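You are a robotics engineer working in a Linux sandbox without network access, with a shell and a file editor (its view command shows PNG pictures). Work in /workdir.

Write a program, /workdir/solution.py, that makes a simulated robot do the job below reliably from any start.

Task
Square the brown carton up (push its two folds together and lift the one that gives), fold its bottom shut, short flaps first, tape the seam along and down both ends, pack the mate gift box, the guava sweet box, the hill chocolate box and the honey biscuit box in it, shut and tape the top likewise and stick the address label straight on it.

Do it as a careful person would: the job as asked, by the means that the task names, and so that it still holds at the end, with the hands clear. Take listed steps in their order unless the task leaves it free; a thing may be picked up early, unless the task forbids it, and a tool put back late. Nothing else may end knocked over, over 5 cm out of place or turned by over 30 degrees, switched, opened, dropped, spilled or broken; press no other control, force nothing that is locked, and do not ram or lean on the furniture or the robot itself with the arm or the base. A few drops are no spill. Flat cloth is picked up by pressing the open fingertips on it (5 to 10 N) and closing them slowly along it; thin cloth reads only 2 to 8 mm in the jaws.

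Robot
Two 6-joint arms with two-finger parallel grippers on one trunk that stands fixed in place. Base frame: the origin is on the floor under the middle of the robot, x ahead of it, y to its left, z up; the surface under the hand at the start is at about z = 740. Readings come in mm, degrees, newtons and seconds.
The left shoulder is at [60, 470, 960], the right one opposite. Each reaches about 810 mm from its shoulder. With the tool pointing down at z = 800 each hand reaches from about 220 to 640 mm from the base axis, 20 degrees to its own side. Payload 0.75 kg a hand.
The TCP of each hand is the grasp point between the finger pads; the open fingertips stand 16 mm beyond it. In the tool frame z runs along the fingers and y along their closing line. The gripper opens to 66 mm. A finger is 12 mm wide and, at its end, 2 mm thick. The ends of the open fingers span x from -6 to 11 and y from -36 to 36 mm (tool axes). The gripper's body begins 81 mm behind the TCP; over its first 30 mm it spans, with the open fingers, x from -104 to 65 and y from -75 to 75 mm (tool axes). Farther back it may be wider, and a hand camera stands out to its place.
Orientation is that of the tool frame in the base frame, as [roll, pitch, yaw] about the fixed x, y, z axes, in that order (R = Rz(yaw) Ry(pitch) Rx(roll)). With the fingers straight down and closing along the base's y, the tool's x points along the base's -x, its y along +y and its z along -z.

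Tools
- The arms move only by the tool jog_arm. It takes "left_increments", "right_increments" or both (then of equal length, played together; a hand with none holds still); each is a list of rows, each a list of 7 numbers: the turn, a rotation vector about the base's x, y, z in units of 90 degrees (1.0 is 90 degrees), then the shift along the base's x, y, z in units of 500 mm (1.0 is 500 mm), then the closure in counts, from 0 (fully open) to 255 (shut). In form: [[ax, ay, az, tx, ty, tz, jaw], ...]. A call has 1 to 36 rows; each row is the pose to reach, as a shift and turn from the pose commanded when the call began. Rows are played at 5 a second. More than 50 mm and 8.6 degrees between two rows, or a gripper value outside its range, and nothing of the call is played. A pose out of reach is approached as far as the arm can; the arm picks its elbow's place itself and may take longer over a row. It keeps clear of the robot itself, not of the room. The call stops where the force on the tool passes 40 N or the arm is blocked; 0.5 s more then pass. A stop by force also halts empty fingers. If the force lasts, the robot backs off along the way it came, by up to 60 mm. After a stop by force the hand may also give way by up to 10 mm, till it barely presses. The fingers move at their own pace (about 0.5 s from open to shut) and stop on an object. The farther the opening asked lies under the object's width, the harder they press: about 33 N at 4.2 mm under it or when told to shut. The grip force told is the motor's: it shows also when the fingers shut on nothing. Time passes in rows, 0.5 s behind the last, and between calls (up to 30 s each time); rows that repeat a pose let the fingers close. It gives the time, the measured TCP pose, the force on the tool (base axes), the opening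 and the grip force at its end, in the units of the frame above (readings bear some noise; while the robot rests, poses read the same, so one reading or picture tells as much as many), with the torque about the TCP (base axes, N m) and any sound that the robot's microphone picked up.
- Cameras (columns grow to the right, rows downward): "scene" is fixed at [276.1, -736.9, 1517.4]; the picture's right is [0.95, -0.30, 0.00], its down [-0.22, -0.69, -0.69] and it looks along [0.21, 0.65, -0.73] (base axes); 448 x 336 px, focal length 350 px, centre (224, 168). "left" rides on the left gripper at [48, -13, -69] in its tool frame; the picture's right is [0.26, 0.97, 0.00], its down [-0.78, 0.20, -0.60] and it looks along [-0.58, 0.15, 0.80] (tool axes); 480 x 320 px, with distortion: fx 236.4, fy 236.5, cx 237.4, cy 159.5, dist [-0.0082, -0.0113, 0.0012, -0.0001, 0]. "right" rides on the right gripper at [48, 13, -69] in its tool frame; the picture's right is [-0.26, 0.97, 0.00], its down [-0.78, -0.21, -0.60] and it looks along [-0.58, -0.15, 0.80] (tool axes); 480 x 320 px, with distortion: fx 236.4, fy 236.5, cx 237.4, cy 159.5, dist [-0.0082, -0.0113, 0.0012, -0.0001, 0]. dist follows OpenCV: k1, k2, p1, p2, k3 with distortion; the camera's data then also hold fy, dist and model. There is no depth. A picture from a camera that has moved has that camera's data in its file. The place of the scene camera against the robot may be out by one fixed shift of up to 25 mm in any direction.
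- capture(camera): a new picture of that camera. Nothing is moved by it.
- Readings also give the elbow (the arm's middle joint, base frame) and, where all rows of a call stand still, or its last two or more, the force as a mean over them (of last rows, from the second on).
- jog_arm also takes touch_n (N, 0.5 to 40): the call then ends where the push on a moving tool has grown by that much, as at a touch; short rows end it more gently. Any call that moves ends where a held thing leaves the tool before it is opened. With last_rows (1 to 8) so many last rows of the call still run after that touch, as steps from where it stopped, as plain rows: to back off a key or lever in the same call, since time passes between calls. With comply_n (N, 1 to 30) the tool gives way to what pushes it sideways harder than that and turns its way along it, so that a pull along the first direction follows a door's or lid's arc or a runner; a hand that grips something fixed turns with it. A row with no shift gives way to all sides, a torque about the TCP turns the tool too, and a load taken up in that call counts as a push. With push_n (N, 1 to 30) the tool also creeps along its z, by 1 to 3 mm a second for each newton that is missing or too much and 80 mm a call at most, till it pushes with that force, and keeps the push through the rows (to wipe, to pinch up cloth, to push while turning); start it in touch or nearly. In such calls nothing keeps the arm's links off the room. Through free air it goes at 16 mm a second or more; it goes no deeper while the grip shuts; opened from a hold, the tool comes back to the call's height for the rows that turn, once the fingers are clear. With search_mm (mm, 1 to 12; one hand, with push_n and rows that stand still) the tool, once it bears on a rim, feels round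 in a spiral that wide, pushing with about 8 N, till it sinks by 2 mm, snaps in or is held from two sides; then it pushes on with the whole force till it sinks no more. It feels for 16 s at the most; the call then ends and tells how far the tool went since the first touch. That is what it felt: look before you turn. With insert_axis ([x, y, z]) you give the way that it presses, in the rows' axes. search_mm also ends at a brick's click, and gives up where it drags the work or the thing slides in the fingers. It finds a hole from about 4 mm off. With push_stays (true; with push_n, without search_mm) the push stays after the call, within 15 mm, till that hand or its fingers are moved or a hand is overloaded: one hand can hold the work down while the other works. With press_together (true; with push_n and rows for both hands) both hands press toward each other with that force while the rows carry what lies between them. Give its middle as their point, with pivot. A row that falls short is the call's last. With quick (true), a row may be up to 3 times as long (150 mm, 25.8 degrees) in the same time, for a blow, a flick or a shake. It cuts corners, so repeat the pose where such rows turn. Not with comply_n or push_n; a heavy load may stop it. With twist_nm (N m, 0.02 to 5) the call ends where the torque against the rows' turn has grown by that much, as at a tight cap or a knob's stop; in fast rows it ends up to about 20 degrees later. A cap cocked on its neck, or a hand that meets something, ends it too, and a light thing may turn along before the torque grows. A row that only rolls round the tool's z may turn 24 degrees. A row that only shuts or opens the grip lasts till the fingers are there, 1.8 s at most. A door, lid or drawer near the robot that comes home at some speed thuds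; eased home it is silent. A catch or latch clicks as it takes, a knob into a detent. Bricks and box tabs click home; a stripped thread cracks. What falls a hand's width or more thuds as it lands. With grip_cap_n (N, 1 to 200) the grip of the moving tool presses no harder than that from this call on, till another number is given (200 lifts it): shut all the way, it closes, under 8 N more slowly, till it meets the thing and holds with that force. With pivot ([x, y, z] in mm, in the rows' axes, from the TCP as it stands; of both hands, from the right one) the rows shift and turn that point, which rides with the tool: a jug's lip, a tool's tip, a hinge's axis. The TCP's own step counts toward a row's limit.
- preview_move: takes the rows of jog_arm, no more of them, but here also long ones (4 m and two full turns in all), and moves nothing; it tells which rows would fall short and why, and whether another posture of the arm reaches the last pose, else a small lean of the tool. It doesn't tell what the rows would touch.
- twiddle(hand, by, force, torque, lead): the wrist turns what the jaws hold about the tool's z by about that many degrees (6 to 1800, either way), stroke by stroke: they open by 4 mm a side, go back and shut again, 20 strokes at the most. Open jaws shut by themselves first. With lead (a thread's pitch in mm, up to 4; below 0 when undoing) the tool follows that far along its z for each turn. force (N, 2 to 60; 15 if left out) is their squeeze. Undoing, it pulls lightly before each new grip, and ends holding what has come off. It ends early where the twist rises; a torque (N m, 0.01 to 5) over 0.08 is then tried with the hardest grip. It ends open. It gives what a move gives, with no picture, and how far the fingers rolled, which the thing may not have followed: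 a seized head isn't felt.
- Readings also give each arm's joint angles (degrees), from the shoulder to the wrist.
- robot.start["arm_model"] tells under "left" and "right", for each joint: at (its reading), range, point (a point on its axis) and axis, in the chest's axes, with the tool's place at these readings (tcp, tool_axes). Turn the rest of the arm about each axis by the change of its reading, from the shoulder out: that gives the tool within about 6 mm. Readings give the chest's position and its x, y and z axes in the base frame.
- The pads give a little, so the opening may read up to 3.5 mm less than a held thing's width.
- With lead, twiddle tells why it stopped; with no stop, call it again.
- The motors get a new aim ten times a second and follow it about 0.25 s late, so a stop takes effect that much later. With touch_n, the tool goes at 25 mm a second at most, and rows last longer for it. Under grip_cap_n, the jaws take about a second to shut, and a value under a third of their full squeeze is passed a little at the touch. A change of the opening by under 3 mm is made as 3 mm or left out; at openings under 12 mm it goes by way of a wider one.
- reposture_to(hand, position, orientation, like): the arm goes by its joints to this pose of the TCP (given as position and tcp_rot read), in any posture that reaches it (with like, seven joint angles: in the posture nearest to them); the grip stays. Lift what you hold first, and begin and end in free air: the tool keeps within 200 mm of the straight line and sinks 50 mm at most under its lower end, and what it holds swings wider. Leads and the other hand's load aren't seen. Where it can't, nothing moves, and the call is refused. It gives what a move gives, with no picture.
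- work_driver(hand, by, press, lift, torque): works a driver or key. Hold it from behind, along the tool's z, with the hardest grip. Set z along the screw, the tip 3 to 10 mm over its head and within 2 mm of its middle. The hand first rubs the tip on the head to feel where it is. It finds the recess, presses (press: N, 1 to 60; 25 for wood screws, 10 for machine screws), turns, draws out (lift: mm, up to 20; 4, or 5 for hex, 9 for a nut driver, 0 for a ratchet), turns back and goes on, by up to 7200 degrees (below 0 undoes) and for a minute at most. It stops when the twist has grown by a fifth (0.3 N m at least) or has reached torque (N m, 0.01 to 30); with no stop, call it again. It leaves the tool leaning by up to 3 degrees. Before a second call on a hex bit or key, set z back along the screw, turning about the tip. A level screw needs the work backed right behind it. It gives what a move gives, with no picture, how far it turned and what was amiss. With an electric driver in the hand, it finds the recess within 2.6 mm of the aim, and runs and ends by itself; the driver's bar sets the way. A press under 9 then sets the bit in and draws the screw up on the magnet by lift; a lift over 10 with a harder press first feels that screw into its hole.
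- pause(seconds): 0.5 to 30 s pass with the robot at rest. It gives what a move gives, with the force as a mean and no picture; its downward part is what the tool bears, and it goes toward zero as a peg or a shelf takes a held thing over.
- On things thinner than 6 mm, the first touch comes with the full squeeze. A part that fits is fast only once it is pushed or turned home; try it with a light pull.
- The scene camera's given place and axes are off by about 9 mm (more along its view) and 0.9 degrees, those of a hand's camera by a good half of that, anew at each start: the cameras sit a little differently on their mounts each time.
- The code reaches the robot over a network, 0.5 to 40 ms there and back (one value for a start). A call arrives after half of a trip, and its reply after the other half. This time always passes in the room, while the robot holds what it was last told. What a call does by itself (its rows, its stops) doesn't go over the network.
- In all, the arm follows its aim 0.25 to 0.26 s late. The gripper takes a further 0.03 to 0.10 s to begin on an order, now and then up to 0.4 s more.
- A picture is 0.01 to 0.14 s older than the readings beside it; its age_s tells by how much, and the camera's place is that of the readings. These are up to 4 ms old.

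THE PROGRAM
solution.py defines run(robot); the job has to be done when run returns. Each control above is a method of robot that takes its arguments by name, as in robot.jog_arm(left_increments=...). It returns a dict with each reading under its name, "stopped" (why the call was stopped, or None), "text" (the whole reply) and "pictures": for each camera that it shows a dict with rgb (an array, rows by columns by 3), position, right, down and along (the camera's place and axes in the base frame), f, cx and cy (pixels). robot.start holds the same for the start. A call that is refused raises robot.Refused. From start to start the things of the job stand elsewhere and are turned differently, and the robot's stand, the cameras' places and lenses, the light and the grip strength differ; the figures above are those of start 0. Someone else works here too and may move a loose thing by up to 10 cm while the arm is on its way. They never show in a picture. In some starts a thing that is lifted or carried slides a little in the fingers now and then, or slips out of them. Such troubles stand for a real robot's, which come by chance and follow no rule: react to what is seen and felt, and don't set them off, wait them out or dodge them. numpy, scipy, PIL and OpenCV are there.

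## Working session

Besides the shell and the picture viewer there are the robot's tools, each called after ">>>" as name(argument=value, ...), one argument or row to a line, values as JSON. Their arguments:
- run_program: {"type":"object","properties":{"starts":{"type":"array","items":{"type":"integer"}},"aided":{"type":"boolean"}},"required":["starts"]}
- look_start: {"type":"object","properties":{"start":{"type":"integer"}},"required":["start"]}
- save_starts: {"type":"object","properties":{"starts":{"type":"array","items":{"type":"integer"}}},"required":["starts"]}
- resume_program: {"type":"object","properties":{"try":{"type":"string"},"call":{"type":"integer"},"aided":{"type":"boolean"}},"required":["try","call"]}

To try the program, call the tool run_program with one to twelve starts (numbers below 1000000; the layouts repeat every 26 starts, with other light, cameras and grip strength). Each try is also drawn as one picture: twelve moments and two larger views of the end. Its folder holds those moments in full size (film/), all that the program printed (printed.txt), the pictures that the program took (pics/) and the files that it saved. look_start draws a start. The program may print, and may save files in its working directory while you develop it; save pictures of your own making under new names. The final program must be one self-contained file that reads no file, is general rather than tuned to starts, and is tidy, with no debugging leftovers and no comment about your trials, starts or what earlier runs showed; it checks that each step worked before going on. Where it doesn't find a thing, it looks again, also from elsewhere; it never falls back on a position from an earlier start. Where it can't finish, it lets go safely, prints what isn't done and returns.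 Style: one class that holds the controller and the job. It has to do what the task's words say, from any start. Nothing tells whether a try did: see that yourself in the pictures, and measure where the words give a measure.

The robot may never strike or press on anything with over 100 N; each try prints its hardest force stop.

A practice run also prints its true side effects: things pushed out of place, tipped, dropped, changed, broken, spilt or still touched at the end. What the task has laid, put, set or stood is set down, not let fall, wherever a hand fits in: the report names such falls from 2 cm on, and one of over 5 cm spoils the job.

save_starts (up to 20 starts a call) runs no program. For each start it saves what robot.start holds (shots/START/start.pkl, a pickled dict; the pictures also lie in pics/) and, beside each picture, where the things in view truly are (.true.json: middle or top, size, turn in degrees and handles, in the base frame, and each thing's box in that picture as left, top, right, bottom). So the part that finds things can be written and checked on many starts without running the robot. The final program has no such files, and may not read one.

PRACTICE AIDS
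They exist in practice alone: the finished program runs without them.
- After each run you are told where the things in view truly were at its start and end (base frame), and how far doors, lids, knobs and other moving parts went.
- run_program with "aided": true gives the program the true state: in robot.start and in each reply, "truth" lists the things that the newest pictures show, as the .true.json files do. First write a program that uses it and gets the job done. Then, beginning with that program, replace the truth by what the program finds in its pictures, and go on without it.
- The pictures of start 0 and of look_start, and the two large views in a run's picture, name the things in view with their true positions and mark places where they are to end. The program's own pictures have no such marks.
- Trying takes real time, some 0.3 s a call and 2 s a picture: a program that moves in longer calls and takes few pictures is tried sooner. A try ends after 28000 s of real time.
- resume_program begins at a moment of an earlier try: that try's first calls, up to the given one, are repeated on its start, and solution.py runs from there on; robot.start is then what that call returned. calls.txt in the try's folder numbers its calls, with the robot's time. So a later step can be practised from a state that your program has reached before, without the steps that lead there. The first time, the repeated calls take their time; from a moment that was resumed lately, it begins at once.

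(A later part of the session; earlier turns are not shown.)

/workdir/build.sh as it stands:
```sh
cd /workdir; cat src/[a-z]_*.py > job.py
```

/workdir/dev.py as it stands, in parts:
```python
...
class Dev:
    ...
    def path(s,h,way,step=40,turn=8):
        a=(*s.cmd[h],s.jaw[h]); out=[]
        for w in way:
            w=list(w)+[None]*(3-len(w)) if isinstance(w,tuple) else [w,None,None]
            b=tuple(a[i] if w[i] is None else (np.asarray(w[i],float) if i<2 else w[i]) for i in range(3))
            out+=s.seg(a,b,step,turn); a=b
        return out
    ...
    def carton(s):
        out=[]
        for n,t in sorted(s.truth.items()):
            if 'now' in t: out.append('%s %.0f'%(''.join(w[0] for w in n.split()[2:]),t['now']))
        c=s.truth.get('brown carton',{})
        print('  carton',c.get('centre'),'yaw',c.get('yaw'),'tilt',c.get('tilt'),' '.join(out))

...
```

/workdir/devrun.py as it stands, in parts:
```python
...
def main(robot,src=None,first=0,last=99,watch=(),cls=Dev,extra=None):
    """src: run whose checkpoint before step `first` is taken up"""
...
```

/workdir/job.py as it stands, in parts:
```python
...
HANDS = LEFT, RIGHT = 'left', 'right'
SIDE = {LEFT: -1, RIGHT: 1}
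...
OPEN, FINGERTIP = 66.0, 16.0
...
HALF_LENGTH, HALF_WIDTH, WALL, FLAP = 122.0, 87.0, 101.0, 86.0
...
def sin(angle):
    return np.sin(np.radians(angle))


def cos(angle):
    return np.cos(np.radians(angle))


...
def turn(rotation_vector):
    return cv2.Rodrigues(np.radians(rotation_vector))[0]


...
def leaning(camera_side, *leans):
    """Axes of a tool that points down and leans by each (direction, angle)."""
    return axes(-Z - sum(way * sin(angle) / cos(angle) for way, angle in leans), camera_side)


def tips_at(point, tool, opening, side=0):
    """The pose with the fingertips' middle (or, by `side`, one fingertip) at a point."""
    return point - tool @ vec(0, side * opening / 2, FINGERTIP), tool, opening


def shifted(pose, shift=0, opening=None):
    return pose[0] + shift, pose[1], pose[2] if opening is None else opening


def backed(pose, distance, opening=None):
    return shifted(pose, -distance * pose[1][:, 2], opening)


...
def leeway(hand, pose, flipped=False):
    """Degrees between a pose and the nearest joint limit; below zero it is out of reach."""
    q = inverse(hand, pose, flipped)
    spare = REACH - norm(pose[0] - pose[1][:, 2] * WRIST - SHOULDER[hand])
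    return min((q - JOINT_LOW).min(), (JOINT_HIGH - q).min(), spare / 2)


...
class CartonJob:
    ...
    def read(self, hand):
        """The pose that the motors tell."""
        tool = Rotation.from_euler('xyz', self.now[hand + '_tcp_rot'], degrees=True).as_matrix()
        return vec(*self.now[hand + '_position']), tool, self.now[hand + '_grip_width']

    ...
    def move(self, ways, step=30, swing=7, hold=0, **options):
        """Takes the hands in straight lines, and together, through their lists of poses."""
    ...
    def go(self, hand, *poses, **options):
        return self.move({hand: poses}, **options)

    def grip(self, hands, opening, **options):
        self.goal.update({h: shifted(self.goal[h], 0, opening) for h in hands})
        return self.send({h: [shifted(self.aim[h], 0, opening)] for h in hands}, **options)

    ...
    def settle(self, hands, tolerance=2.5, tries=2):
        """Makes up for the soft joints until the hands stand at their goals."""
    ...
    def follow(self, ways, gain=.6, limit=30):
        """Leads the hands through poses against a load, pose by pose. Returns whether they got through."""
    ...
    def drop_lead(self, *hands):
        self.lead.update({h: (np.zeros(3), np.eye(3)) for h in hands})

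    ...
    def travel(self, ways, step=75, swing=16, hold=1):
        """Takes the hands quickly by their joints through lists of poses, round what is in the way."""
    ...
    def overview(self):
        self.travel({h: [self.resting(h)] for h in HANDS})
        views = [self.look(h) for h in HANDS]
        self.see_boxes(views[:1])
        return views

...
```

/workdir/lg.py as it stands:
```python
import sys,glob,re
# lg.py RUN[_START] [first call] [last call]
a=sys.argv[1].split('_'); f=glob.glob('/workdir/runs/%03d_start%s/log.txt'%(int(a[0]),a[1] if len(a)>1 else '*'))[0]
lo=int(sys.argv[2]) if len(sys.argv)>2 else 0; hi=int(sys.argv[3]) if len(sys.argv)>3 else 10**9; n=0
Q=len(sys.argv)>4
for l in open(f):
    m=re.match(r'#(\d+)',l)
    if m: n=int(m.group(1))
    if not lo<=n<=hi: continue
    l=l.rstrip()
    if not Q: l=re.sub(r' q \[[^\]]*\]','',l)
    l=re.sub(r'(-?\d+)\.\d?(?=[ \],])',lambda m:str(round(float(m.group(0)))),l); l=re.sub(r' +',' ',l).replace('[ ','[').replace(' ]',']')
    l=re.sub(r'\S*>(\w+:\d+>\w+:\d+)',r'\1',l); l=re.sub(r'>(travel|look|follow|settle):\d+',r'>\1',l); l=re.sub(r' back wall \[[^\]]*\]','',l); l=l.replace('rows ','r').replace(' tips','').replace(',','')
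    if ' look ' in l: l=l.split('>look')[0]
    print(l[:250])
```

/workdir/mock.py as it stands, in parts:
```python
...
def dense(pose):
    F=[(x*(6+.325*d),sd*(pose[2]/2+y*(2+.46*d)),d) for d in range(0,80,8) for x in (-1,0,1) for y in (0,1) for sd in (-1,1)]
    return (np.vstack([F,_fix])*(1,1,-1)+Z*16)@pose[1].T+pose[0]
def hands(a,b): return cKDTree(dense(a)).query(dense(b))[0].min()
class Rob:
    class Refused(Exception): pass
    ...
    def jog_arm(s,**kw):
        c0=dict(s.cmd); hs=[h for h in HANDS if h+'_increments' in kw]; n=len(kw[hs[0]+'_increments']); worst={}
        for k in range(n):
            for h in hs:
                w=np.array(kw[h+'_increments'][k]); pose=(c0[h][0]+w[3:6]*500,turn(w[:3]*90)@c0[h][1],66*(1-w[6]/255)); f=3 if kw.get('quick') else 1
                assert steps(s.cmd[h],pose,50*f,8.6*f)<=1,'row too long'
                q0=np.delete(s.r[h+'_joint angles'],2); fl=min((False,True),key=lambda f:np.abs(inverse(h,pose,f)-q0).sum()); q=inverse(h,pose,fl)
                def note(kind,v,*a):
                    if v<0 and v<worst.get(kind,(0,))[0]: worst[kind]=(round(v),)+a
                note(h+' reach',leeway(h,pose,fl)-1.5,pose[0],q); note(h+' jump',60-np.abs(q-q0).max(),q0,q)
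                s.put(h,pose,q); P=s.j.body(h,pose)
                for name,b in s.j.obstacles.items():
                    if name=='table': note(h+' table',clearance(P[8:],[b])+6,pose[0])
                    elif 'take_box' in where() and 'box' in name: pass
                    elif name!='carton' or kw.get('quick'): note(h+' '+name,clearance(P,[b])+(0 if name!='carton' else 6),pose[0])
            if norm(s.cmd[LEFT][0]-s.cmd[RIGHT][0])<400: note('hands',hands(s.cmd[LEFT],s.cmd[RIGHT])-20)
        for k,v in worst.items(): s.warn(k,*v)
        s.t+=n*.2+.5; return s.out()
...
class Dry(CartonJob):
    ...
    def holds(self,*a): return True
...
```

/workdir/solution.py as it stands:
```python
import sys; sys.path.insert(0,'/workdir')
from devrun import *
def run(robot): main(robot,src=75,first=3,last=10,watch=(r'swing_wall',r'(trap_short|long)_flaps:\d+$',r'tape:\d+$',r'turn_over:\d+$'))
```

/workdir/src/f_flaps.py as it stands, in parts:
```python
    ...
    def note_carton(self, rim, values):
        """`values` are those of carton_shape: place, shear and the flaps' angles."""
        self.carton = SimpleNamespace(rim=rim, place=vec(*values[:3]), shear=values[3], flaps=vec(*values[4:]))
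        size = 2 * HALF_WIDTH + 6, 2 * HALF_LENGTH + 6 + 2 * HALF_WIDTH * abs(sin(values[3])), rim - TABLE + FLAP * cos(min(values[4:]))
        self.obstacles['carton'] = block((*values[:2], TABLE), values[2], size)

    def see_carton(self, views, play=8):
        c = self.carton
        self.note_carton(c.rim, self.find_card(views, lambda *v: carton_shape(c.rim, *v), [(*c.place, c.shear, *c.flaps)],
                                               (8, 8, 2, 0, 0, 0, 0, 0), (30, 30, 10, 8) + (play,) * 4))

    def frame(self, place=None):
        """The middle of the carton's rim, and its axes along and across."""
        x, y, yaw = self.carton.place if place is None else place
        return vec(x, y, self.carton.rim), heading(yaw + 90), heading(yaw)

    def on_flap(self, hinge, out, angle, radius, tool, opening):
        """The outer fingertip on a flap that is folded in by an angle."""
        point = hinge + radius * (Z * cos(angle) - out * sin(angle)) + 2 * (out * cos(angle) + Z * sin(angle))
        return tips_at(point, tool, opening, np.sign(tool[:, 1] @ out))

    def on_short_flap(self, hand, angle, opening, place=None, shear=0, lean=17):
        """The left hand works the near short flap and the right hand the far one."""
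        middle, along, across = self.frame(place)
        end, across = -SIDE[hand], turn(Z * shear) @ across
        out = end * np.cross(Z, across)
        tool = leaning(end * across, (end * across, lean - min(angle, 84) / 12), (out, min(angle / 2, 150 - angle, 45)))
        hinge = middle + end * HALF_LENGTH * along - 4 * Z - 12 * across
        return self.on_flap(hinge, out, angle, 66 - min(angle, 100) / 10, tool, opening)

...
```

```bash
cd /workdir; for n in 050 051 052 053 054 055; do echo "=== $n"; tail -n +3 runs/${n}_start13/solution.py | cut -c1-260; cut -c1-200 runs/${n}_start13/printed.txt; done; grep -A8 "^def corner\|^def wipe" dev.py
```

```text
=== 050
def run(robot):
    d=Dev(robot,(47,84))
    c,n=A(371.5,-71,927),Rz(-5)@X; l=np.cross(Z,n)
    d.both(*[[d.c(h)+Z*70-SIDE[h]*Y*60] for h in SIDE],quiet=True)
    d.go('left',d.c('left')+Y*150,quiet=True)
    G=lambda c,n,back=0: flappose(c-87*n,-n,0,18,r=66,dl=20,back=back,cam=1)
    d.jgo('right',*G(c,n,80),0,quiet=True); d.go('right',G(c,n),step=25,quiet=True); d.grip('right',255)
    c2=A(376,-100,930)
    d.go('right',*[G(c+(c2-c)*k/5,Rz(-5+50*k/5)@X) for k in range(1,6)],step=15,turn=5,hold=1,quiet=True); d.grip('right',0,quiet=True)
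    d.go('right',G(c2,Rz(45)@X,90),quiet=True); d.state('moved',pic='a0')
    try: c,l,n=standing(d)
    except Exception: c,l=c2*A(1,1,0),Rz(45)@Y
    n=np.cross(l,Z); c=c+927*Z; print(c,l)
    def P(h,rho,w,**k):
        out=-SIDE[h]*n
        return pliers(c+87*out,out,-SIDE[h]*l,rho,w,**k)
    d.go('right',d.c('right')+A(60,-120,30),quiet=True)
    d.play({h:d.jpath(h,*P(h,25,66,dz=90,ds=70,u=35)) for h in SIDE},quiet=True)
    d.both(*[[P(h,20,66,dz=45,ds=25,u=38),P(h,18,66,dz=30,u=38),P(h,18,66,dz=-15,u=42)] for h in SIDE],step=20); d.state('down',pic='a1')
    for k,(rho,w,u) in enumerate(((30,58,47),(45,40,52),(60,20,52),(72,9,50))):
        d.both(*[[P(h,rho,w,dz=-15,u=u)] for h in SIDE],step=15,turn=4,quiet=k<2); d.state('%d'%rho,pic='a%d'%(k+2))
#89  r p [287.2 -82.2 994.8] e [4.1 1.1 1.8] [0.5 1.6 0.5] F [ 0.3 -0.5  3.4] w 2.5 q [ 55   8  94  12  63 -34]
#93 moved back [445.0, -46.0, 876.0] None None bbf 0 btf 1 bw 92 fbf 2 lbf 77 ltf -0 lw 88 rbf 74 rtf -0 rw 88
[ 379.5 -102.8  927. ] [-0.7  0.7  0. ]
#96  l p [380.6  21.6 940.7] e [ 2.7 -1.6 12.2] [-1.6  0.2 -0.9] F [-0.2  1.2  4.9] w 65.5 q [ 57  17 108 -80   7  65]
#96  r p [ 386.6 -225.6  945. ] e [ 5.5  3.1 16.5] [2.3 0.7 0.7] F [-0.5 -4.1 17. ] w 64.4 q [  16   28   90   47   94 -107]
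#97 down front [316.0, -158.0, 876.0] -47.0 90 bbf 0 bw 92 fbf 0 lbf 108 ltf -0 lw 88 rbf 108 rtf -0 rw 88
#99 30 front [319.0, -155.0, 876.0] -48.0 90 bbf 5 bw 92 fbf 5 lbf 105 ltf -0 lw 88 rbf 104 rtf -0 rw 88
#101 45 front [323.0, -159.0, 876.0] -44.0 90 bbf 23 bw 92 fbf 26 lbf 104 ltf -0 lw 88 rbf 104 rtf -0 rw 88
#102  l p [367.3  14.7 933.7] e [24.4 19.5  5.2] [-0.9  2.1  3.1] F [ 0.8 11.1  6.2] w 21.6 q [ 70  24 100 -80  42  37]
#102  r p [ 417.5 -201.   943.2] e [ 1.4 -0.3 14.7] [2.9 1.1 0.6] F [-12.9  -8.2  15.7] w 20.9 q [ 21  50  54  45 121 -59]
#103 60 front [337.0, -165.0, 876.0] -33.0 90 bbf 34 btf 6 bw 92 fbf 34 lbf 98 lw 88 rbf 115 rtf -0 rw 88
#104  l p [366.9  14.5 932.9] e [27.7 20.9  9.5] [-4.7  3.6  5.4] F [ 1.3 12.1 10.5] w 20.9 q [ 72  27  98 -82  49  35]
#104  r p [ 421.9 -198.5  942.4] e [ 2.1  0.6 19. ] [ 6.9 -2.   1.3] F [-12.3 -10.7  15.1] w 20.2 q [ 22  55  46  47 127 -50]
#105 72 front [339.0, -165.0, 876.0] -32.0 90 bbf 41 btf 7 bw 92 fbf 41 lbf 141 lw 88 rbf 159 rtf -0 rw 88
=== 051
def run(robot):
    d=Dev(robot,(49,98))
    c,n=A(368.5,-77.5,927),Rz(-5)@X; l=np.cross(Z,n)
    def P(h,rho,w,**k):
        out=-SIDE[h]*n
        return corner(c+87*out,out,-SIDE[h]*l,rho,w,d=32,**k)
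    h='left'
    d.go(h,P(h,50,34,dz=8,do=-8),P(h,45,44,dz=8,ds=70,do=-14),P(h,30,44,dz=90,ds=100),step=15,turn=5,quiet=True); d.state('out',pic='a0')
    def W(h,out,a,w,**k): return wipe(c+87*out,out,-SIDE[h]*l,a,w,gam=48,**k)
    d.repost(h,*W(h,n,10,60,back=130,dz=20))
    d.go(h,*[W(h,n,10,60,back=b) for b in (70,0)],step=20,quiet=True); d.state('in',pic='b0')
    off=None
    for k,seq in enumerate([((25,44),(35,36)),((46,36),(60,30)),((75,20),(90,10),)]):
        off=d.follow({h:[W(h,n,a,w,tau=max(0,a)/6,r=62) for a,w in seq]},off,log=True,gain=0.5,fmax=26); d.state('%d'%seq[-1][0],pic='b%d'%(k+1))
        if not off: break
#100 out back [441.0, -46.0, 885.0] None None bbf 18 btf -1 bw 88 fbf 41 lbf 88 ltf 1 lw 92 rbf 90 rtf -0 rw 92
#101 repost l p [ 427.7   30.  1096.7] e [  2.4   3.6 -13.3] [1.1 0.4 0.3] F [-7.1  7.2 -4.8] w 43.7 q [ 38  26  59  41  71 118]
#103 in back [440.0, -47.0, 885.0] None None bbf 19 btf -1 bw 88 fbf 41 ftf 2 lbf 87 lw 92 rbf 90 rtf -0 rw 92
   #104 l miss [ 2.6  3.2 -9.8] off [-1.3 -1.6  4.9] F [-7.3  7.4  0.4]
   #105 l miss [ 7.2  5.  -5. ] off [-4.9 -4.1  7.4] F [-6.2  6.4 -0.2]
#106 35 back [435.0, -44.0, 884.0] None None bbf 24 btf -1 bw 89 fbf 42 lbf 86 ltf 1 lw 91 rbf 90 rtf -0 rw 91
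   #107 l miss [14.6  5.1  2. ] off [-12.2  -6.7   6.4] F [ 9.9 -5.5  7.7]
   #108 l miss [22.1  9.1 12.1] off [-23.3 -11.2   0.4] F [7.8 0.7 9.7]
#109 60 back [428.0, -42.0, 879.0] None None bbf 16 btf -3 bw 89 fbf 42 lbf 86 ltf 1 lw 91 rbf 88 rtf -0 rw 91
   #110 l miss [28.7 13.4 25. ] off [-37.6 -17.9 -12.1] F [ 3.   8.  18.3]
   #111 l miss [28.7 13.5 42.6] off [-35.1 -16.7 -22.6] F [ 6.6 13.3 34.1]
   follow ended
#112 90 back [423.0, -41.0, 876.0] None None bbf 3 btf -5 bw 89 fbf 43 lbf 86 ltf 1 lw 91 rbf 88 rtf -0 rw 91
=== 052
def run(robot):
    d=Dev(robot,(50,105)); d.lax=1
    c,n=A(387,-93,927),Rz(58)@X; l=np.cross(Z,n)
    d.call('pause',seconds=3)
    d.cmd={h:d.pose(h) for h in SIDE}
    def P(h,rho,w,**k):
        out=-SIDE[h]*n
        return pliers(c+87*out,out,-SIDE[h]*l,rho,w,**k)
    d.both(*[[(d.c(h)+Z*6,None,120),(d.c(h)+Z*20-SIDE[h]*l*45,P(h,45,40,gam=50)[1],60),(d.c(h)+Z*50-SIDE[h]*l*55,P(h,30,40,gam=30)[1]),(d.c(h)+Z*110-SIDE[h]*l*45-Y*40*(h=="right"),P(h,10,40,gam=15)[1])] for h in SIDE],step=15,quiet=True); d.state('out',pic='a0
    if 'dry' not in os.getcwd(): c,l,n=standing(d); n=np.cross(l,Z); c=c+927*Z
    print(c,l)
    def W(h,a,w,**k):
        out=-SIDE[h]*n
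        return wipe(c+87*out,out,-SIDE[h]*l,a,w,gam=20,x=-SIDE[h]*l,**k)
    d.play({h:d.jpath(h,*W(h,5,60,back=70,tau=25,ds=20)) for h in SIDE},quiet=True)
    d.both(*[[W(h,5,60,back=b,tau=25,ds=10) for b in (40,0)] for h in SIDE],step=20,quiet=True); d.state('in',pic='b0')
    off=None
    for k,seq in enumerate([((20,55),(32,50)),((46,44),(60,40)),((75,36),(90,36),)]):
        off=d.follow({h:[W(h,a,w,tau=25,r=60,ds=5+a/2.2) for a,w in seq] for h in SIDE},off,log=True,gain=0.5,fmax=26); d.state('%d'%seq[-1][0],pic='b%d'%(k+1))
        if not off: break
   ['right hand out of reach, approached as far as the arm can: row 2 (row 2: joint 5 at its end (1 is at the shoulder); short by 13.0 mm and 7.0 degrees)']
#108 out front [339.0, -167.0, 876.0] -31.0 90 bbf 30 bw 92 fbf 30 lbf 117 ltf -0 lw 88 rbf 117 rtf -0 rw 88
[386.  -94.2 927. ] [-0.9  0.5  0. ]
  STOP stopped in row 3 (right hand): the force on the tool passed its limit at 50 N (the readings are from after the stop); the commanded pose is now the measured one
#111 in front [340.0, -172.0, 876.0] -30.0 90 bbf 19 btf 1 bw 92 fbf 20 lbf 95 ltf -0 lw 88 rbf 96 rw 88
   #112 l miss [5.5 3.4 1.7] off [-2.8 -1.7 -0.8] F [ 2.  -1.8  2. ]
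   #112 r miss [-0.3 -3.7 -1.8] off [0.2 1.9 0.9] F [-5.6 -4.5 -1.7]
   #113 l miss [13.1  7.4 -6.3] off [-9.3 -5.4  2.3] F [ 8.7 -7.1  4.3]
   #113 r miss [-1.7 -2.  -1.3] off [1.  2.8 1.5] F [-8.3 -6.4 -0.3]
#114 32 front [347.0, -169.0, 876.0] -28.0 90 bbf 27 btf 2 bw 92 lbf 88 ltf -0 lw 88 rbf 93 rtf -0 rw 88
   #115 l miss [18.2 10.1 -1.1] off [-18.4 -10.4   2.9] F [10.9 -5.3  6.7]
   #115 r miss [-2.8 -0.1  1.8] off [2.4 2.9 0.7] F [-8.6 -7.4  3.4]
   #116 l miss [14.7  6.8  5.5] off [-25.8 -13.8   0.1] F [10.1 -3.4  7.6]
   #116 r miss [-2.   1.1  1.7] off [ 3.4  2.3 -0.2] F [-8.4 -6.   4.4]
#117 60 front [363.0, -179.0, 876.0] -19.0 90 bbf 46 btf -0 bw 89 fbf 58 lbf 88 lw 91 rbf 93 rtf -0 rw 91
   #118 l miss [18.9  6.1 20.7] off [-35.2 -16.9 -10.2] F [11.7 -2.1 13.6]
   #118 r miss [-3.4  3.6  1.7] off [ 5.1  0.5 -1. ] F [-8.2 -4.6  3.8]
   #119 l miss [24.1  1.1 36.6] off [-36.7 -13.6 -22.2] F [15.4 -5.2 25.8]
   #119 r miss [-2.4  4.6  3.8] off [ 6.3 -1.7 -2.9] F [-5.7 -2.9  6.6]
   follow ended
#120 90 back [411.0, -22.0, 876.0] None None bbf 45 btf -6 bw 88 fbf 90 lbf 90 ltf -0 lw 92 rbf 93 rtf -0 rw 92
=== 053
def run(robot):
    d=Dev(robot,(52,120)); d.lax=1
    c,n=A(386,-105,927),Rz(71)@X; l=np.cross(Z,n)
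    def W(h,a,w,**k):
        out=-SIDE[h]*n
        return wipe(c+87*out,out,-SIDE[h]*l,a,w,gam=20,x=-SIDE[h]*l,**k)
    h='left'
    d.go(h,(d.pose(h)[0]+Z*5,d.pose(h)[1],0),W(h,35,66,tau=25,r=64,ds=60),step=15); d.state('open',pic='a0')
    off=d.follow({h:[W(h,a,66,tau=t,r=62,ds=65,dz=dz) for a,t,dz in ((50,20,0),(65,15,0),(80,5,0),(90,0,-2),(90,0,-4))]},log=True,gain=0.5,fmax=22); d.state('shut',pic='a1')
    d.go('right',(d.c('right')+Z*30,None,0),d.c('right')+A(0,-150,120)); d.state('free',pic='a2')
    d.cap('left','a3')
    print(d.truth)
#121  l p [344.6 -48.3 989.6] e [ 10.5   8.  -19.3] [3.  1.6 1.7] F [ 1.   2.5 -3.8] w 66.0 q [59 30 65  7 58 44]
#122 open front [366.0, -191.0, 876.0] -15.0 90 bbf 32 btf -1 bw 89 fbf 90 ftf 2 lbf 90 lw 91 rbf 93 rtf -0 rw 91
   #123 l miss [10.8  9.  -1.3] off [-5.4 -4.5  0.7] F [-2.8 12.  -1.6]
   #124 l miss [11.2  7.2  2.1] off [-11.   -8.1  -0.4] F [-2.9 14.1  0.9]
   #125 l miss [11.9  5.3  9.3] off [-17.  -10.7  -5.1] F [-2.3 15.6  4.9]
   #126 l miss [13.4  3.8 20.9] off [-23.7 -12.6 -15.5] F [-0.7 12.8 15.9]
   #127 l miss [12.6  3.2 22. ] off [-30.  -14.2 -26.5] F [ 4.4  0.3 25.4]
   follow ended
#128 shut front [369.0, -196.0, 876.0] -13.0 90 bbf 64 bw 89 fbf 90 ftf 3 lbf 90 ltf -0 lw 91 rbf 93 rtf -0 rw 91
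#129  r p [ 427.1 -283.2 1059.6] e [  1.2   1.6 -10. ] [0.4 1.4 0.3] F [-0.2  0.8 -3.8] w 66.0 q [  12    6   88   32   84 -144]
#130 free front [370.0, -198.0, 877.0] -10.0 90 bbf 87 btf -4 bw 89 fbf 90 lbf 90 ltf -0 lw 91 rbf 93 rw 91
{'brown carton': {'name': 'brown carton', 'centre': [370.0, -198.0, 877.0], 'size': [240.0, 101.0, 4.0], 'yaw': -10.0, 'tilt': 90, 'foot_top_z': [826.0, 929.0]}, 'mate gift box': {'name': 'mate gift b
=== 054
def run(robot):
    d=Dev(robot,(53,131)); d.lax=1
    h='right'
    d.go('left',(d.pose('left')[0]-Z*18,d.pose('left')[1]),quiet=True); d.show('left')
    G=Rz(33); c=A(469,-462,769); p=c+G@A(-52,-17,0); R=G@Ry(-30)@FL
    d.jgo(h,p+Z*130,R,60,quiet=True); d.settle({h:(p+Z*60,R)},n=2); d.cap(h,'a0'); print(d.truth['red tape gun'])
    d.go(h,d.c(h)-Z*58,step=15); d.settle({h:(p+2*Z,R)},n=2); d.show(h)
    d.grip(h,255,n=5); d.cap(h,'a1'); gunstate(d)
    d.go(h,d.c(h)+Z*100,step=10,hold=2); d.cap(h,'a2'); gunstate(d)
    d.go(h,d.c(h)+Z*150,step=20)
    c,n=A(384,-112.5,929),Rz(80)@X; l=np.cross(Z,n)
    gp=lambda s,z,e,o=0: gunpose(c+s*l+z*Z+o*n,e,l,beta=36)
    d.jgo(h,*gp(-150,-20,92,-110)); d.go(h,gp(-152,-45,96),hold=2); d.state(pic='a3'); gunstate(d); d.cap(h,'a4'); gunstate(d); d.cap('left','a5')
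#132  l p [321.3 -93.6 943.9] e [ 1.3 -0.5 16.8] [-0.3 -0.4  0.5] F [ 0.8 -4.5 14.4] w 65.5 q [ 71  53  30 -18  84  55]
{'name': 'red tape gun', 'centre': [469.0, -462.0, 769.0], 'size': [307.0, 125.0, 58.0], 'yaw': 33.0, 'tilt': 0, 'foot_top_z': [740.0, 798.0], 'handles': [[400.0, -528.0, 769.0]]}
#137  r p [ 433.9 -504.5  769.6] e [-0.7  3.1  3.9] [-1.3 -0.5  0.4] F [-0.1  0.8  2.5] w 49.9 q [ -17   23  131   78   23 -123]
#139  r p [ 431.4 -505.8  767.7] e [-7.3  1.2 -2.6] [-1.1  0.8 -0.1] F [-2.5  0.6 -2.5] w 49.9 q [ -17   23  131   75   23 -120]
#140  r p [ 433.2 -505.4  768.7] e [-5.5  1.6 -1.6] [-1.2  0.4  0.5] F [-1.1  0.1 -0.1] w 21.9 q [ -17   23  131   75   23 -120]
    roller [ 615.2 -426.4  768.7] in tool [-170.1  -33.7   96.5] tcp in gun [-54.2 -17.8  -0.3] beta 30 []
#142  r p [ 429.4 -504.2  858.6] e [ -9.3   2.8 -11.7] [-0.8  1.8  1. ] F [-0.2  0.2 -9.2] w 21.9 q [-17   7 129  43  34 -85]
    roller [ 611.1 -427.3  822.7] in tool [-153.4  -37.9  123.5] tcp in gun [-56.2 -16.8  -1.5] beta 39 []
#144  r p [ 434.3 -506.5 1005.8] e [ -4.4   0.5 -14.5] [-0.9  2.1  0.8] F [ 1.2 -0.5 -8.2] w 21.9 q [-17  -7 113  26  59 -61]
#145  r p [ 553.  -256.  1088.4] e [  0.8  -2.1 -12.8] [-1.5  1.7  1.8] F [-10.7  -1.5  -6.8] w 21.9 q [  7  25  64  52  81 102]
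#146  r p [ 587.6 -148.4 1058.3] e [  1.2  -0.2 -14.6] [-1.4  1.8  1.8] F [-13.4  -3.6  -8. ] w 21.9 q [ 17  43  40  50  79 118]
#147  front [372.0, -199.0, 876.0] -10.0 90 bbf 88 btf -4 bw 89 fbf 90 lbf 90 ltf -0 lw 91 rbf 93
    roller [ 524.  -135.   865.8] in tool [-155.4  -38.9  124.9] tcp in gun [-58.6 -15.5  -1.2] beta 39 []
    roller [ 524.  -135.   865.8] in tool [-155.4  -38.9  124.9] tcp in gun [-58.6 -15.5  -1.2] beta 39 []
=== 055
def run(robot):
    d=Dev(robot,(54,149)); d.lax=1
    h='right'
    c,n=A(387,-114,929),Rz(80)@X; l=np.cross(Z,n); B=np.array([l,n,Z])
    gp=lambda s,z,e,o=0: gunpose(c+s*l+z*Z+o*n,e,l,beta=36)
    def st(tag,cam='left'):
        d.state(tag,cam,pic=tag); P=gunstate(d); d.show(h); print('   M',d.r['right_moment'],None if P is None else B@(P-c))
    d.go(h,gp(-135,-45,96),step=8,quiet=True); st('a0','scene')
    d.go(h,gp(-120,-45,96),step=8,quiet=True); st('a1','scene')
    d.go(h,gp(-120,-10,94),gp(-120,15,88),step=8,quiet=True); st('a2')
    d.go(h,gp(-115,25,82),gp(-105,22,75),gp(-90,10,70),step=8,turn=3,quiet=True); st('a3')
    d.go(h,gp(-40,5,70),step=8,quiet=True); st('a4'); d.cap('scene','a5')
#151 a0 front [372.0, -199.0, 876.0] -10.0 90 bbf 88 bw 89 fbf 90 lbf 90 ltf -0 lw 91 rbf 93 rw 91
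    roller [ 519.3 -139.5  850.6] in tool [-156.   -37.1  126. ] tcp in gun [-59.4 -15.3  -1.3] beta 39 []
#151  r p [ 582.8 -151.6 1044. ] e [ 10.1  -4.9 -28.9] [-2.   2.3  1.1] F [18.2  4.9 -2. ] w 21.9 q [ 17  40  46  50  76 115]
   M [-0.09, -0.25, -0.01] [-134.8   -2.2  -78.4]
#153 a1 front [372.0, -199.0, 876.0] -10.0 90 bbf 88 bw 89 fbf 90 lbf 90 ltf -0 lw 91 rbf 93 rw 91
    roller [ 518.  -145.   850.7] in tool [-156.3  -30.5  126.8] tcp in gun [-59.1 -15.7  -0.7] beta 39 []
#153  r p [ 572.8 -156.5 1046.4] e [ 14.9 -12.4 -26.5] [-2.2  1.8  0.4] F [18.9  3.9 -1.7] w 22.1 q [ 17  36  53  50  74 113]
   M [-0.22, -0.47, 0.08] [-134.4   -7.8  -78.3]
#155 a2 front [372.0, -199.0, 876.0] -10.0 90 bbf 88 btf -4 bw 89 fbf 90 lbf 90 ltf -0 lw 91 rbf 93
    roller [ 520.7 -137.4  910.5] in tool [-155.   -25.4  128.5] tcp in gun [-58.4 -15.7  -0.7] beta 40 []
#155  r p [ 545.9 -145.9 1111.7] e [ 14.4  -6.4 -26.9] [-2.   2.6  0.9] F [16.1  3.8 -0.5] w 22.3 q [ 20  28  54  46  73 115]
   M [-0.01, -0.15, 0.09] [-135.7    0.2  -18.5]
   ['heard: rip']
#157 a3 front [372.0, -199.0, 876.0] -10.0 90 bbf 88 btf -4 bw 89 fbf 90 lbf 90 ltf -0 lw 91 rbf 93
    roller [ 519.4 -136.6  920.9] in tool [-152.1  -11.9  134.4] tcp in gun [-58.7 -15.   -0.9] beta 41 []
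#157  r p [ 461.7 -135.4 1115.9] e [ 20.2 -11.8 -16.4] [-3.   0.8 -0. ] F [13.1  2.6 -2.1] w 23.7 q [ 29   5  89  41  47 101]
   M [0.03, -0.7, -0.07] [-134.3    0.7   -8.1]
   ['heard: rip']
#159 a4 front [371.0, -200.0, 876.0] -10.0 90 bbf 90 btf -4 bw 88 fbf 90 lbf 90 ltf -0 lw 92 rbf 93
    roller [ 479.8 -117.5  941.1] in tool [-155.4   11.   129.7] tcp in gun [-58.4 -16.6  -0.6] beta 39 []
#159  r p [ 398.3 -114.5 1126.7] e [ 6.1  0.4 -0.6] [-1.6 -0.3  1.8] F [5.8 3.  4.2] w 26.2 q [ 37  -3  97  39  42 105]
   M [-0.05, -0.43, 0.11] [-92.   12.7  12.1]
def wipe(H,out,side,a,w=66,r=66,tau=0,gam=0,back=0,dz=0,ds=0,x=None):
    """outer pad on a flap (hinge middle H) folded by a; hand leans outward by tau, toward side by gam"""
    a,tau,gam=np.radians([a,tau,gam]); f=Z*np.cos(a)-out*np.sin(a); nn=out*np.cos(a)+Z*np.sin(a)
    z=(-Z*np.cos(gam)-side*np.sin(gam))*np.cos(tau)-out*np.sin(tau)
    R=frame(z,x=-side*np.cos(gam)+Z*np.sin(gam) if x is None else x); y=R[:,1]*np.sign(R[:,1]@out)
    return (H+Z*dz+ds*side+r*f+2*nn-w/2*y-R@A(0,0,16+back),R,255*(1-w/66) if w>4 else 255)
def corner(H,o,s,rho,w,dz=0,ds=0,do=0,gam=55,skew=12,d=44):
    """the jaws round the end of a long flap (hinge middle H, outward o), the inner finger on the short flap at end s"""
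    g=np.radians(gam); R=frame(-s*np.sin(g)-Z*np.cos(g),x=-Z)
    R=rv(np.cross(o,Z)*rho)@rv(np.cross(s,o)*skew)@R
    sg=np.sign(R[:,1]@(rv(np.cross(o,Z)*rho)@o))
    Q=H+(122+ds)*s+(do-3)*o+Z*(dz-2+(2+0.5*(d-ds))*np.sin(np.radians(rho)))
    return Q-R@A(6+0.325*d,-sg*w/2,16-d),R,255*(1-w/66)
def pliers(H,o,s,rho,w,u=45,dz=0,ds=0,gam=55,d=28):
    """as corner, but rolling about the inner finger's back, which rests on the rim u from the long wall"""
```

```bash
cd /workdir; python3 - <<'E'
p='src/f_flaps.py'; s=open(p).read()
a=s.index("    def on_short_flap"); 
new='''    def on_short_flap(self, hand, angle, opening, place=None, shear=0, lean=17, radius=None):
        """The left hand works the near short flap and the right hand the far one."""
        middle, along, across = self.frame(place)
        end, across = -SIDE[hand], turn(Z * shear) @ across
        out = end * np.cross(Z, across)
        tool = leaning(end * across, (end * across, lean - min(angle, 84) / 12), (out, min(angle / 2, 45)))
        hinge = middle + end * HALF_LENGTH * along - 4 * Z - 12 * across
        return self.on_flap(hinge, out, angle, radius or 66 - min(angle, 100) / 10, tool, opening)

    def fold_short_flaps(self, spot):
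        """Squares the carton by its short flaps and folds them in; the hands stay on them."""
        for _ in range(3):
            c = self.carton
            pinch = {h: next(p for p in (self.on_short_flap(h, 0, 4, None, c.shear, lean) for lean in range(17, 42, 3))
                             if leeway(h, backed(p, 45)) > 3) for h in HANDS}
            self.travel({h: [backed(pinch[h], 48, OPEN)] for h in HANDS})
            self.move({h: [shifted(pinch[h], 0, OPEN)] for h in HANDS}, step=20)
            self.grip(HANDS, 0)
            if all(self.holds(h, 4, 2.2) for h in HANDS):
                break
            self.move({h: [shifted(pinch[h], 0, OPEN), backed(pinch[h], 48, OPEN)] for h in HANDS})
            self.see_carton(self.overview())
        else:
            raise RuntimeError('the short flaps are not to be gripped')
        self.move({h: [shifted(self.on_short_flap(h, 0, 4, c.place + (spot - c.place) * k, c.shear + (2 - c.shear) * k), 0, 0)
                       for k in (.25, .5, .75, 1)] for h in HANDS}, step=15, swing=4, hold=1)
        self.note_carton(c.rim, (*spot, 0, 0, 0, 0, 0))
        wipe = (8, 12), (16, 18), (24, 24), (34, 30), (46, 36), (60, 40), (75, 36), (90, 28), (100, 20)
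        if not self.follow({h: [self.on_short_flap(h, *w) for w in wipe] for h in HANDS}):
            raise RuntimeError('the short flaps do not fold')

    def wedged(self, distance, up, lean, opening):
        """The right hand over the seam, by its far fingertip."""
        middle, along, across = self.frame()
        tool = leaning(-across, (-across, 10), (-along, lean))
        return tips_at(middle + distance * along + up * Z, tool, opening, np.sign(tool[:, 1] @ -along))

    def on_long_flap(self, hand, angle):
        """The left hand works the back flap and the right hand the front one."""
        middle, along, across = self.frame()
        out, (distance, lean, slant) = -SIDE[hand] * across, {LEFT: (72, 45, 15), RIGHT: (-10, 32, 0)}[hand]
        tool, face = leaning(out, (out, lean), (along, slant)), out * cos(angle) + Z * sin(angle)
        point = middle + distance * along + HALF_WIDTH * out + (70 - np.clip(angle, 0, 50) / 4) * (Z * cos(angle) - out * sin(angle))
        return tips_at(point + (2 + 6 * abs(face @ tool[:, 0])) * face, tool, 0)

    def trap_short_flaps(self):
        """Holds both short flaps down with the outsides of the right fingers until the back flap lies over them."""
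        depth = 30 if self.packed else 38
        self.drop_lead(*HANDS)
        self.move({LEFT: [self.on_short_flap(LEFT, 104, 0, radius=r) for r in (50, 46, 46, 46)],
                   RIGHT: [self.wedged(*a) for a in ((-62, -14, 38, 20), (-48, -16, 26, 24), (-32, -24, 16, 40), (-28, -depth, 7, OPEN))]}, step=12)
        self.settle([RIGHT], tries=1)
        self.go(LEFT, shifted(self.on_short_flap(LEFT, 80, 0, radius=46), 40 * Z + 25 * self.frame()[1]), shifted(self.on_long_flap(LEFT, 0), 55 * Z),
                shifted(self.on_long_flap(LEFT, -22), 25 * Z), self.on_long_flap(LEFT, -10), swing=8)
        self.go(LEFT, *(self.on_long_flap(LEFT, a) for a in (5, 20, 33, 45, 58)), step=10)
        self.go(RIGHT, self.wedged(-20, -depth, 3, 40), self.wedged(-10, 60, 0, 20), shifted(self.on_long_flap(RIGHT, 0), 50 * Z))

    def fold_long_flaps(self):
        self.move({LEFT: [self.on_long_flap(LEFT, a) for a in (72, 86, 99)],
                   RIGHT: [shifted(self.on_long_flap(RIGHT, -22), 25 * Z), self.on_long_flap(RIGHT, -14), self.on_long_flap(RIGHT, -8)]}, step=12)
        self.go(RIGHT, *(self.on_long_flap(RIGHT, a) for a in (5, 20, 33, 45, 58, 72, 86, 99)), step=10, hold=1)
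        self.move({h: [self.on_long_flap(h, 66), self.on_long_flap(h, 45), backed(self.on_long_flap(h, 35), 50)] for h in HANDS}, step=20)
        self.note_carton(self.carton.rim, (*self.carton.place, 0, 88, 88, 50, 50))
        self.see_carton(self.overview())
'''
open(p,'w').write(s[:a]+new)
E
sh build.sh; python3 mock.py 0 13 | grep -v "take_gun\|put_gun"
```

```text
start 0
    [(315, 300, 90, True), (315, 165, 90, True), (405, 195, 90, True), (497, 194, -89, True)]
    flat [381. -15. -90.] 2
   trap_short_flaps:1188 hands -12
   trap_short_flaps:1189 hands -17
   t 398 calls 213 pics 49 findthi 8+1; makeroo 30+1; placepla 0+0; squareup 35+2; standup 19+0; foldfla 14+0; trapfla 10+0; foldfla 10+0; tapebot 61+1; turnove 20+1; packbox 61+2; foldfla 13+0; trapfla 10+0; foldfla 10+0; tapetop 60+1; stickon 36+1
start 13
    [(555, 270, 75, True), (309, 264, -138, True), (490, 172, -16, True), (434, 314, -30, True)]
    flat [381.  55. -90.] 8
   trap_short_flaps:1188 hands -12
   trap_short_flaps:1189 hands -19
   t 378 calls 197 pics 47 findthi 8+1; makeroo 10+0; placepla 0+0; squareup 35+2; standup 19+1; foldfla 14+0; trapfla 10+0; foldfla 10+0; tapebot 62+1; turnove 20+1; packbox 59+1; foldfla 13+0; trapfla 10+0; foldfla 10+0; tapetop 61+1; stickon 37+1
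```

```bash
cd /workdir; python3 - <<'E'
p='mock.py'; s=open(p).read()
s=s.replace("def hands(a,b): return cKDTree(dense(a)).query(dense(b))[0].min()","""def hands(a,b):
    A,B=dense(a),dense(b); d,i=cKDTree(A).query(B); k=d.argmin(); return d[k]-20,'left part',(A[i[k]]-a[0])@a[1],'right part',(B[k]-b[0])@b[1],'left at',a[0]""")
s=s.replace("note('hands',hands(s.cmd[LEFT],s.cmd[RIGHT])-20)","note('hands',*hands(s.cmd[LEFT],s.cmd[RIGHT]))")
open(p,'w').write(s)
E
python3 mock.py 0 | grep -v "take_gun\|put_gun"; sed -n 1186,1190p job.py
```

```text
start 0
    [(315, 300, 90, True), (315, 165, 90, True), (405, 195, 90, True), (497, 194, -89, True)]
    flat [381. -15. -90.] 2
   trap_short_flaps:1188 hands -12 left part [-13.  75. -81.] right part [-120.   25. -118.] left at [323. -17. 978.]
   trap_short_flaps:1189 hands -17 left part [-13.  75. -89.] right part [-120.   25.  -95.] left at [323. -17. 978.]
   t 398 calls 213 pics 49 findthi 8+1; makeroo 30+1; placepla 0+0; squareup 35+2; standup 19+0; foldfla 14+0; trapfla 10+0; foldfla 10+0; tapebot 61+1; turnove 20+1; packbox 61+2; foldfla 13+0; trapfla 10+0; foldfla 10+0; tapetop 60+1; stickon 36+1
        self.go(LEFT, shifted(self.on_short_flap(LEFT, 80, 0, radius=46), 40 * Z + 25 * self.frame()[1]), shifted(self.on_long_flap(LEFT, 0), 55 * Z),
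                shifted(self.on_long_flap(LEFT, -22), 25 * Z), self.on_long_flap(LEFT, -10), swing=8)
        self.go(LEFT, *(self.on_long_flap(LEFT, a) for a in (5, 20, 33, 45, 58)), step=10)
        self.go(RIGHT, self.wedged(-20, -depth, 3, 40), self.wedged(-10, 60, 0, 20), shifted(self.on_long_flap(RIGHT, 0), 50 * Z))
```

```bash
cd /workdir; sed -i 's/{LEFT: (72, 45, 15), RIGHT/{LEFT: (80, 45, 27), RIGHT/' src/f_flaps.py; sh build.sh; python3 mock.py 0 | grep -v "take_gun\|put_gun"
cat > solution.py <<'E'
import sys; sys.path.insert(0,'/workdir')
from devrun import *
def run(robot): main(robot,src=79,first=5,last=10,watch=(r'(trap_short|long)_flaps:\d+$',r'tape:\d+$',r'turn_over:\d+$'))
E
head -50 runs/079_start0/calls.txt | tail -12 | cut -c1-120; wc -l runs/079_start0/calls.txt
```

```text
start 0
    [(315, 300, 90, True), (315, 165, 90, True), (405, 195, 90, True), (497, 194, -89, True)]
    flat [381. -15. -90.] 2
   t 398 calls 213 pics 49 findthi 8+1; makeroo 30+1; placepla 0+0; squareup 35+3; standup 19+1; foldfla 14+0; trapfla 10+0; foldfla 10+0; tapebot 61+2; turnove 20+1; packbox 61+2; foldfla 13+0; trapfla 10+0; foldfla 10+0; tapetop 60+1; stickon 36+1
39 45.8 s capture
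40 46.8 s jog_arm
41 46.8 s capture
42 46.8 s capture
43 49.2 s jog_arm
44 49.2 s capture
45 50.4 s jog_arm
46 51.5 s jog_arm
47 52.8 s jog_arm
48 54.3 s jog_arm
49 55.6 s jog_arm
50 57.8 s jog_arm
137 runs/079_start0/calls.txt
```

>>> resume_program(
  try="079_start0",
  call=101,
  aided=true,
)

```text
start 0: the program ran to its end; ended at 157 s after 37 calls; force stops 1, the hardest at 41 N; side effects: none; picture: runs/080_start0/film.png
truly, at the start (base frame, mm): brown carton middle [420.0, -165.0, 742.0], turned -90.0 degrees; mate gift box middle [330.0, 25.0, 760.0], turned 0.0 degrees; brown carton inside top [375.0, -165.0, 828.0], turned -90.0 degrees; guava sweet box middle [326.0, 167.0, 757.0], turned 131.0 degrees; hill chocolate box middle [481.0, 93.0, 753.0], turned -162.0 degrees; honey biscuit box middle [497.0, 194.0, 760.0], turned -89.0 degrees; address label middle [590.0, 80.0, 815.0], turned -90.0 degrees; brown carton left bottom flap middle [330.0, -130.0, 749.0], turned to 0.0 degrees (shut 90.0, open 0.0); brown carton front bottom flap middle [326.0, -165.0, 742.0], turned to 0.0 degrees (shut 90.0, open 0.0); brown carton left wall middle [420.0, -130.0, 749.0], turned to 2.0 degrees (shut 90.0, open 0.0); label feeder middle [616.0, 80.0, 777.0], turned -90.0 degrees; brown carton back bottom flap middle [326.0, -335.0, 752.0], turned to 0.0 degrees (shut 90.0, open 0.0); brown carton left top flap middle [510.0, -130.0, 749.0], turned to 0.0 degrees (shut 90.0, open 0.0); brown carton front top flap middle [514.0, -165.0, 742.0], turned to 0.0 degrees (shut 90.0, open 0.0); brown carton back wall middle [420.0, -335.0, 752.0], turned to 178.0 degrees (shut 90.0, open 0.0); brown carton right bottom flap middle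 [330.0, -370.0, 745.0], turned to -0.0 degrees (shut 90.0, open 0.0)
truly, at the end (base frame, mm): brown carton middle [366.0, -33.0, 876.0], turned -179.0 degrees; mate gift box middle [621.0, 207.0, 760.0], turned -180.0 degrees; guava sweet box middle [300.0, 163.0, 757.0], turned 90.0 degrees; hill chocolate box middle [376.0, 255.0, 753.0], turned -60.0 degrees; honey biscuit box middle [497.0, 194.0, 760.0], turned -89.0 degrees; address label middle [590.0, 80.0, 815.0], turned -90.0 degrees; brown carton back bottom flap middle [369.0, -206.0, 970.0], turned to 1.0 degrees (shut 90.0, open 0.0); brown carton front bottom flap middle [366.0, -33.0, 970.0], turned to -0.2 degrees (shut 90.0, open 0.0); brown carton right bottom flap middle [284.0, -122.0, 943.0], turned to 62.8 degrees (shut 90.0, open 0.0); brown carton back wall middle [369.0, -207.0, 876.0], turned to 90.4 degrees (shut 90.0, open 0.0); brown carton left bottom flap middle [451.0, -118.0, 943.0], turned to 63.5 degrees (shut 90.0, open 0.0); brown carton right wall middle [246.0, -123.0, 876.0], turned to 89.6 degrees (shut 90.0, open 0.0)
truly, parts that move: brown carton left bottom flap turns from 90 (shut) to 0 (open) degrees: 0 at the start, -0.2 to 109.4 on the way, 63.5 at the end; brown carton front bottom flap turns from 90 (shut) to 0 (open) degrees: 0 at the start, -3.7 to 0.3 on the way, -0.2 at the end; brown carton left wall turns from 90 (shut) to 0 (open) degrees: 2 at the start, 2 to 135 on the way, 89.6 at the end; brown carton back bottom flap turns from 90 (shut) to 0 (open) degrees: 0 at the start, -3 to 5.1 on the way, 1 at the end; brown carton left top flap turns from 90 (shut) to 0 (open) degrees: 0 at the start, 0 to 0 on the way, -0 at the end; brown carton front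 top flap turns from 90 (shut) to 0 (open) degrees: 0 at the start, 0 to 6 on the way, 0.7 at the end; brown carton back wall turns from 90 (shut) to 0 (open) degrees: 178 at the start, 45 to 178 on the way, 90.4 at the end; brown carton right bottom flap turns from 90 (shut) to 0 (open) degrees: -0 at the start, -0.1 to 107 on the way, 62.8 at the end
== step 5 fold the short bottom flaps: call 101, sim 119, wall 0
== step 6 trap the short bottom flaps: call 114, sim 134, wall 58
== step 7 fold the long bottom flaps: call 123, sim 144, wall 109
FAILED at call 138 ~~~~~~~~~~~~~^^^^^^^^^^^^^^^^^
  File "/workdir/job.py", line 1121, in see_carton
    self.note_carton(c.rim, self.find_card(views, lambda *v: carton_shape(c.rim, *v), [(*c.place, c.shear, *c.flaps)],
                            ~~~~~~~~~~~~~~^^^^^^^^^^^^^^^^^^^^^^^^^^^^^^^^^^^^^^^^^^^^^^^^^^^^^^^^^^^^^^^^^^^^^^^^^^^^
                                           (8, 8, 2, 0, 0, 0, 0, 0), (30, 30, 10, 8) + (play,) * 4))
                                           ^^^^^^^^^^^^^^^^^^^^^^^^^^^^^^^^^^^^^^^^^^^^^^^^^^^^^^^^
  File "/workdir/job.py", line 937, in find_card
    raise RuntimeError('the carton is not to be seen as it should be')
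RuntimeError: the carton is not to be seen as it should be
```

```bash
cd /workdir; python3 lg.py 080 113 | grep -v "seek_box\|look " | grep -v "^ T" | head -120
```

```text
#113 t133 fold_short_flaps:1162>follow r2 | l [328 -78 939] lag [-11 -2 -4] F [2 -8 3] w 27 | r [410 -117 934] lag [8 -6 1] F [-8 -5 1] w 27.7
#114 t134 fold_short_flaps:1162>follow r2 | l [324 -74 920] lag [-12 -4 2] F [2 -2 5] w 20 | r [412 -116 922] lag [10 -8 0] F [-9 -5 3] w 19.2
== step 6 trap the short bottom flaps: call 114 sim 134 wall 58
#115 t136 trap_short_flaps:1183 r10 | l [300 -70 917] lag [-4 -1 -3] F [1 -6 0] w 0 | r [370 -89 896] lag [-2 1 -3] F [6 6 2] w 65.5
 P116 front [413 -11 876] 155 90 bbf -2 btf -0 bw 92 fbf -1 ftf 2 lbf 108 ltf -0 lw 88 rbf 103
#117 t137 trap_short_flaps:1185>settle r1 | r [368 -90 891] lag [-1 2 2] F [-2 -4 3] w 65.4
#118 t140 trap_short_flaps:1186 r11 | l [338 39 992] lag [1 0 3] F [0 0 2] w 0.0
 P119 front [412 -11 876] 155 90 bbf -2 btf 0 bw 92 fbf -1 ftf 1 lbf 109 ltf -0 lw 88 rbf 107
#120 t142 trap_short_flaps:1188 r10 | l [350 2 951] lag [-35 -24 8] F [1 16 1] w 0.0
 P121 front [398 -18 876] 165 90 bbf -1 btf 0 bw 92 fbf -4 ftf 1 lbf 108 ltf -0 lw 88 rbf 107 rtf -0
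#122 t144 trap_short_flaps:1189 r9 | r [343 -180 1040] lag [1 0 6] F [4 4 3] w 0.0
 P123 front [371 -29 876] 180 90 bbf -1 btf 0 bw 92 fbf -0 ftf 1 lbf 64 ltf -0 lw 88 rbf 63 rtf -0
== step 7 fold the long bottom flaps: call 123 sim 144 wall 109
#124 t146 fold_long_flaps:1192 r8 | l [310 -31 923] lag [0 -1 2] F [0 0 2] w 0 | r [339 -184 997] lag [2 -6 -2] F [-1 0 2] w 0.0
 P125 front [367 -39 878] -179 90 bbf -0 btf 2 bw 93 fbf -0 ftf 0 lbf 64 lw 87 rbf 63 rtf -0 rw 87
#126 t150 fold_long_flaps:1194 r17 | r [366 -116 972] lag [0 0 0] F [-5 -6 7] w 0 ['stopped in row 16 (right hand): the force on the tool passed its limit at 41 N (the readings are from after the stop); the commanded pose is now the m']
 P127 front [364 -28 876] -179 90 bbf 5 btf -5 bw 90 fbf -0 ftf 6 lbf 64 lw 90 rbf 63 rtf -0 rw 90
#128 t152 fold_long_flaps:1195 r8 | l [314 25 1010] lag [4 4 2] F [4 -6 -1] w 0 | r [349 -169 1013] lag [0 -1 9] F [0 0 -4] w 0.0
 P129 front [366 -33 876] -179 90 bbf 1 btf -2 bw 90 fbf -0 ftf 1 lbf 64 ltf -0 lw 90 rbf 63 rw 90
#130 t154 overview:917>travel r6 | l [324 185 1117] lag [3 3 0] F [1 -1 -3] w 66 | r [327 -334 1107] lag [1 -1 4] F [0 -1 -3] w 65.7
 fit see_carton:1121>find_card:931 [348 -122 91 0 88 88 50 50] -> [367 -119 91 -1 88 88 58 49] sd [1 1 1 0 8 8 3 4] agree 0.38
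 fit see_carton:1121>find_card:931 [372 -90 67 0 88 88 50 50] -> [366 -119 91 -1 88 88 57 67] sd [1 1 1 0 8 8 4 4] agree 0.40
#133 t156 find_card:926>travel r2 | l [310 213 1167] lag [2 0 0] F [0 -1 -4] w 66 | r [313 -360 1162] lag [0 0 0] F [0 0 -3] w 65.7
 fit see_carton:1121>find_card:931 [340 -122 91 0 88 88 50 50] -> [367 -119 91 -1 88 88 51 50] sd [1 1 1 1 8 8 2 8] agree 0.41
 fit see_carton:1121>find_card:931 [372 -90 67 0 88 88 50 50] -> [367 -119 91 -1 88 88 58 4] sd [1 1 0 0 8 8 6 1] agree 0.51
#136 t157 find_card:926>travel r2 | l [297 235 1214] lag [1 1 -2] F [-2 0 -4] w 66 | r [300 -383 1207] lag [-1 1 0] F [-6 1 -5] w 65.7
 fit see_carton:1121>find_card:931 [332 -114 91 0 88 88 50 50] -> [368 -118 92 0 88 88 49 56] sd [1 1 1 1 8 8 2 4] agree 0.34
 fit see_carton:1121>find_card:931 [372 -90 67 0 88 88 50 50] -> [368 -117 92 0 88 88 1 48] sd [1 1 1 1 8 8 1 8] agree 0.54
FAILED at call 138 ~~~~~~~~~~~~~^^^^^^^^^^^^^^^^^
 File "/workdir/job.py" line 1121 in see_carton
 self.note_carton(c.rim self.find_card(views lambda *v: carton_shape(c.rim *v) [(*c.place c.shear *c.flaps)]
 ~~~~~~~~~~~~~~^^^^^^^^^^^^^^^^^^^^^^^^^^^^^^^^^^^^^^^^^^^^^^^^^^^^^^^^^^^^^^^^^^^^^^^^^^^^
 (8 8 2 0 0 0 0 0) (30 30 10 8) + (play) * 4))
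 ^^^^^^^^^^^^^^^^^^^^^^^^^^^^^^^^^^^^^^^^^^^^^^^^^^^^^^^^
 File "/workdir/job.py" line 937 in find_card
 raise RuntimeError('the carton is not to be seen as it should be')
RuntimeError: the carton is not to be seen as it should be
```

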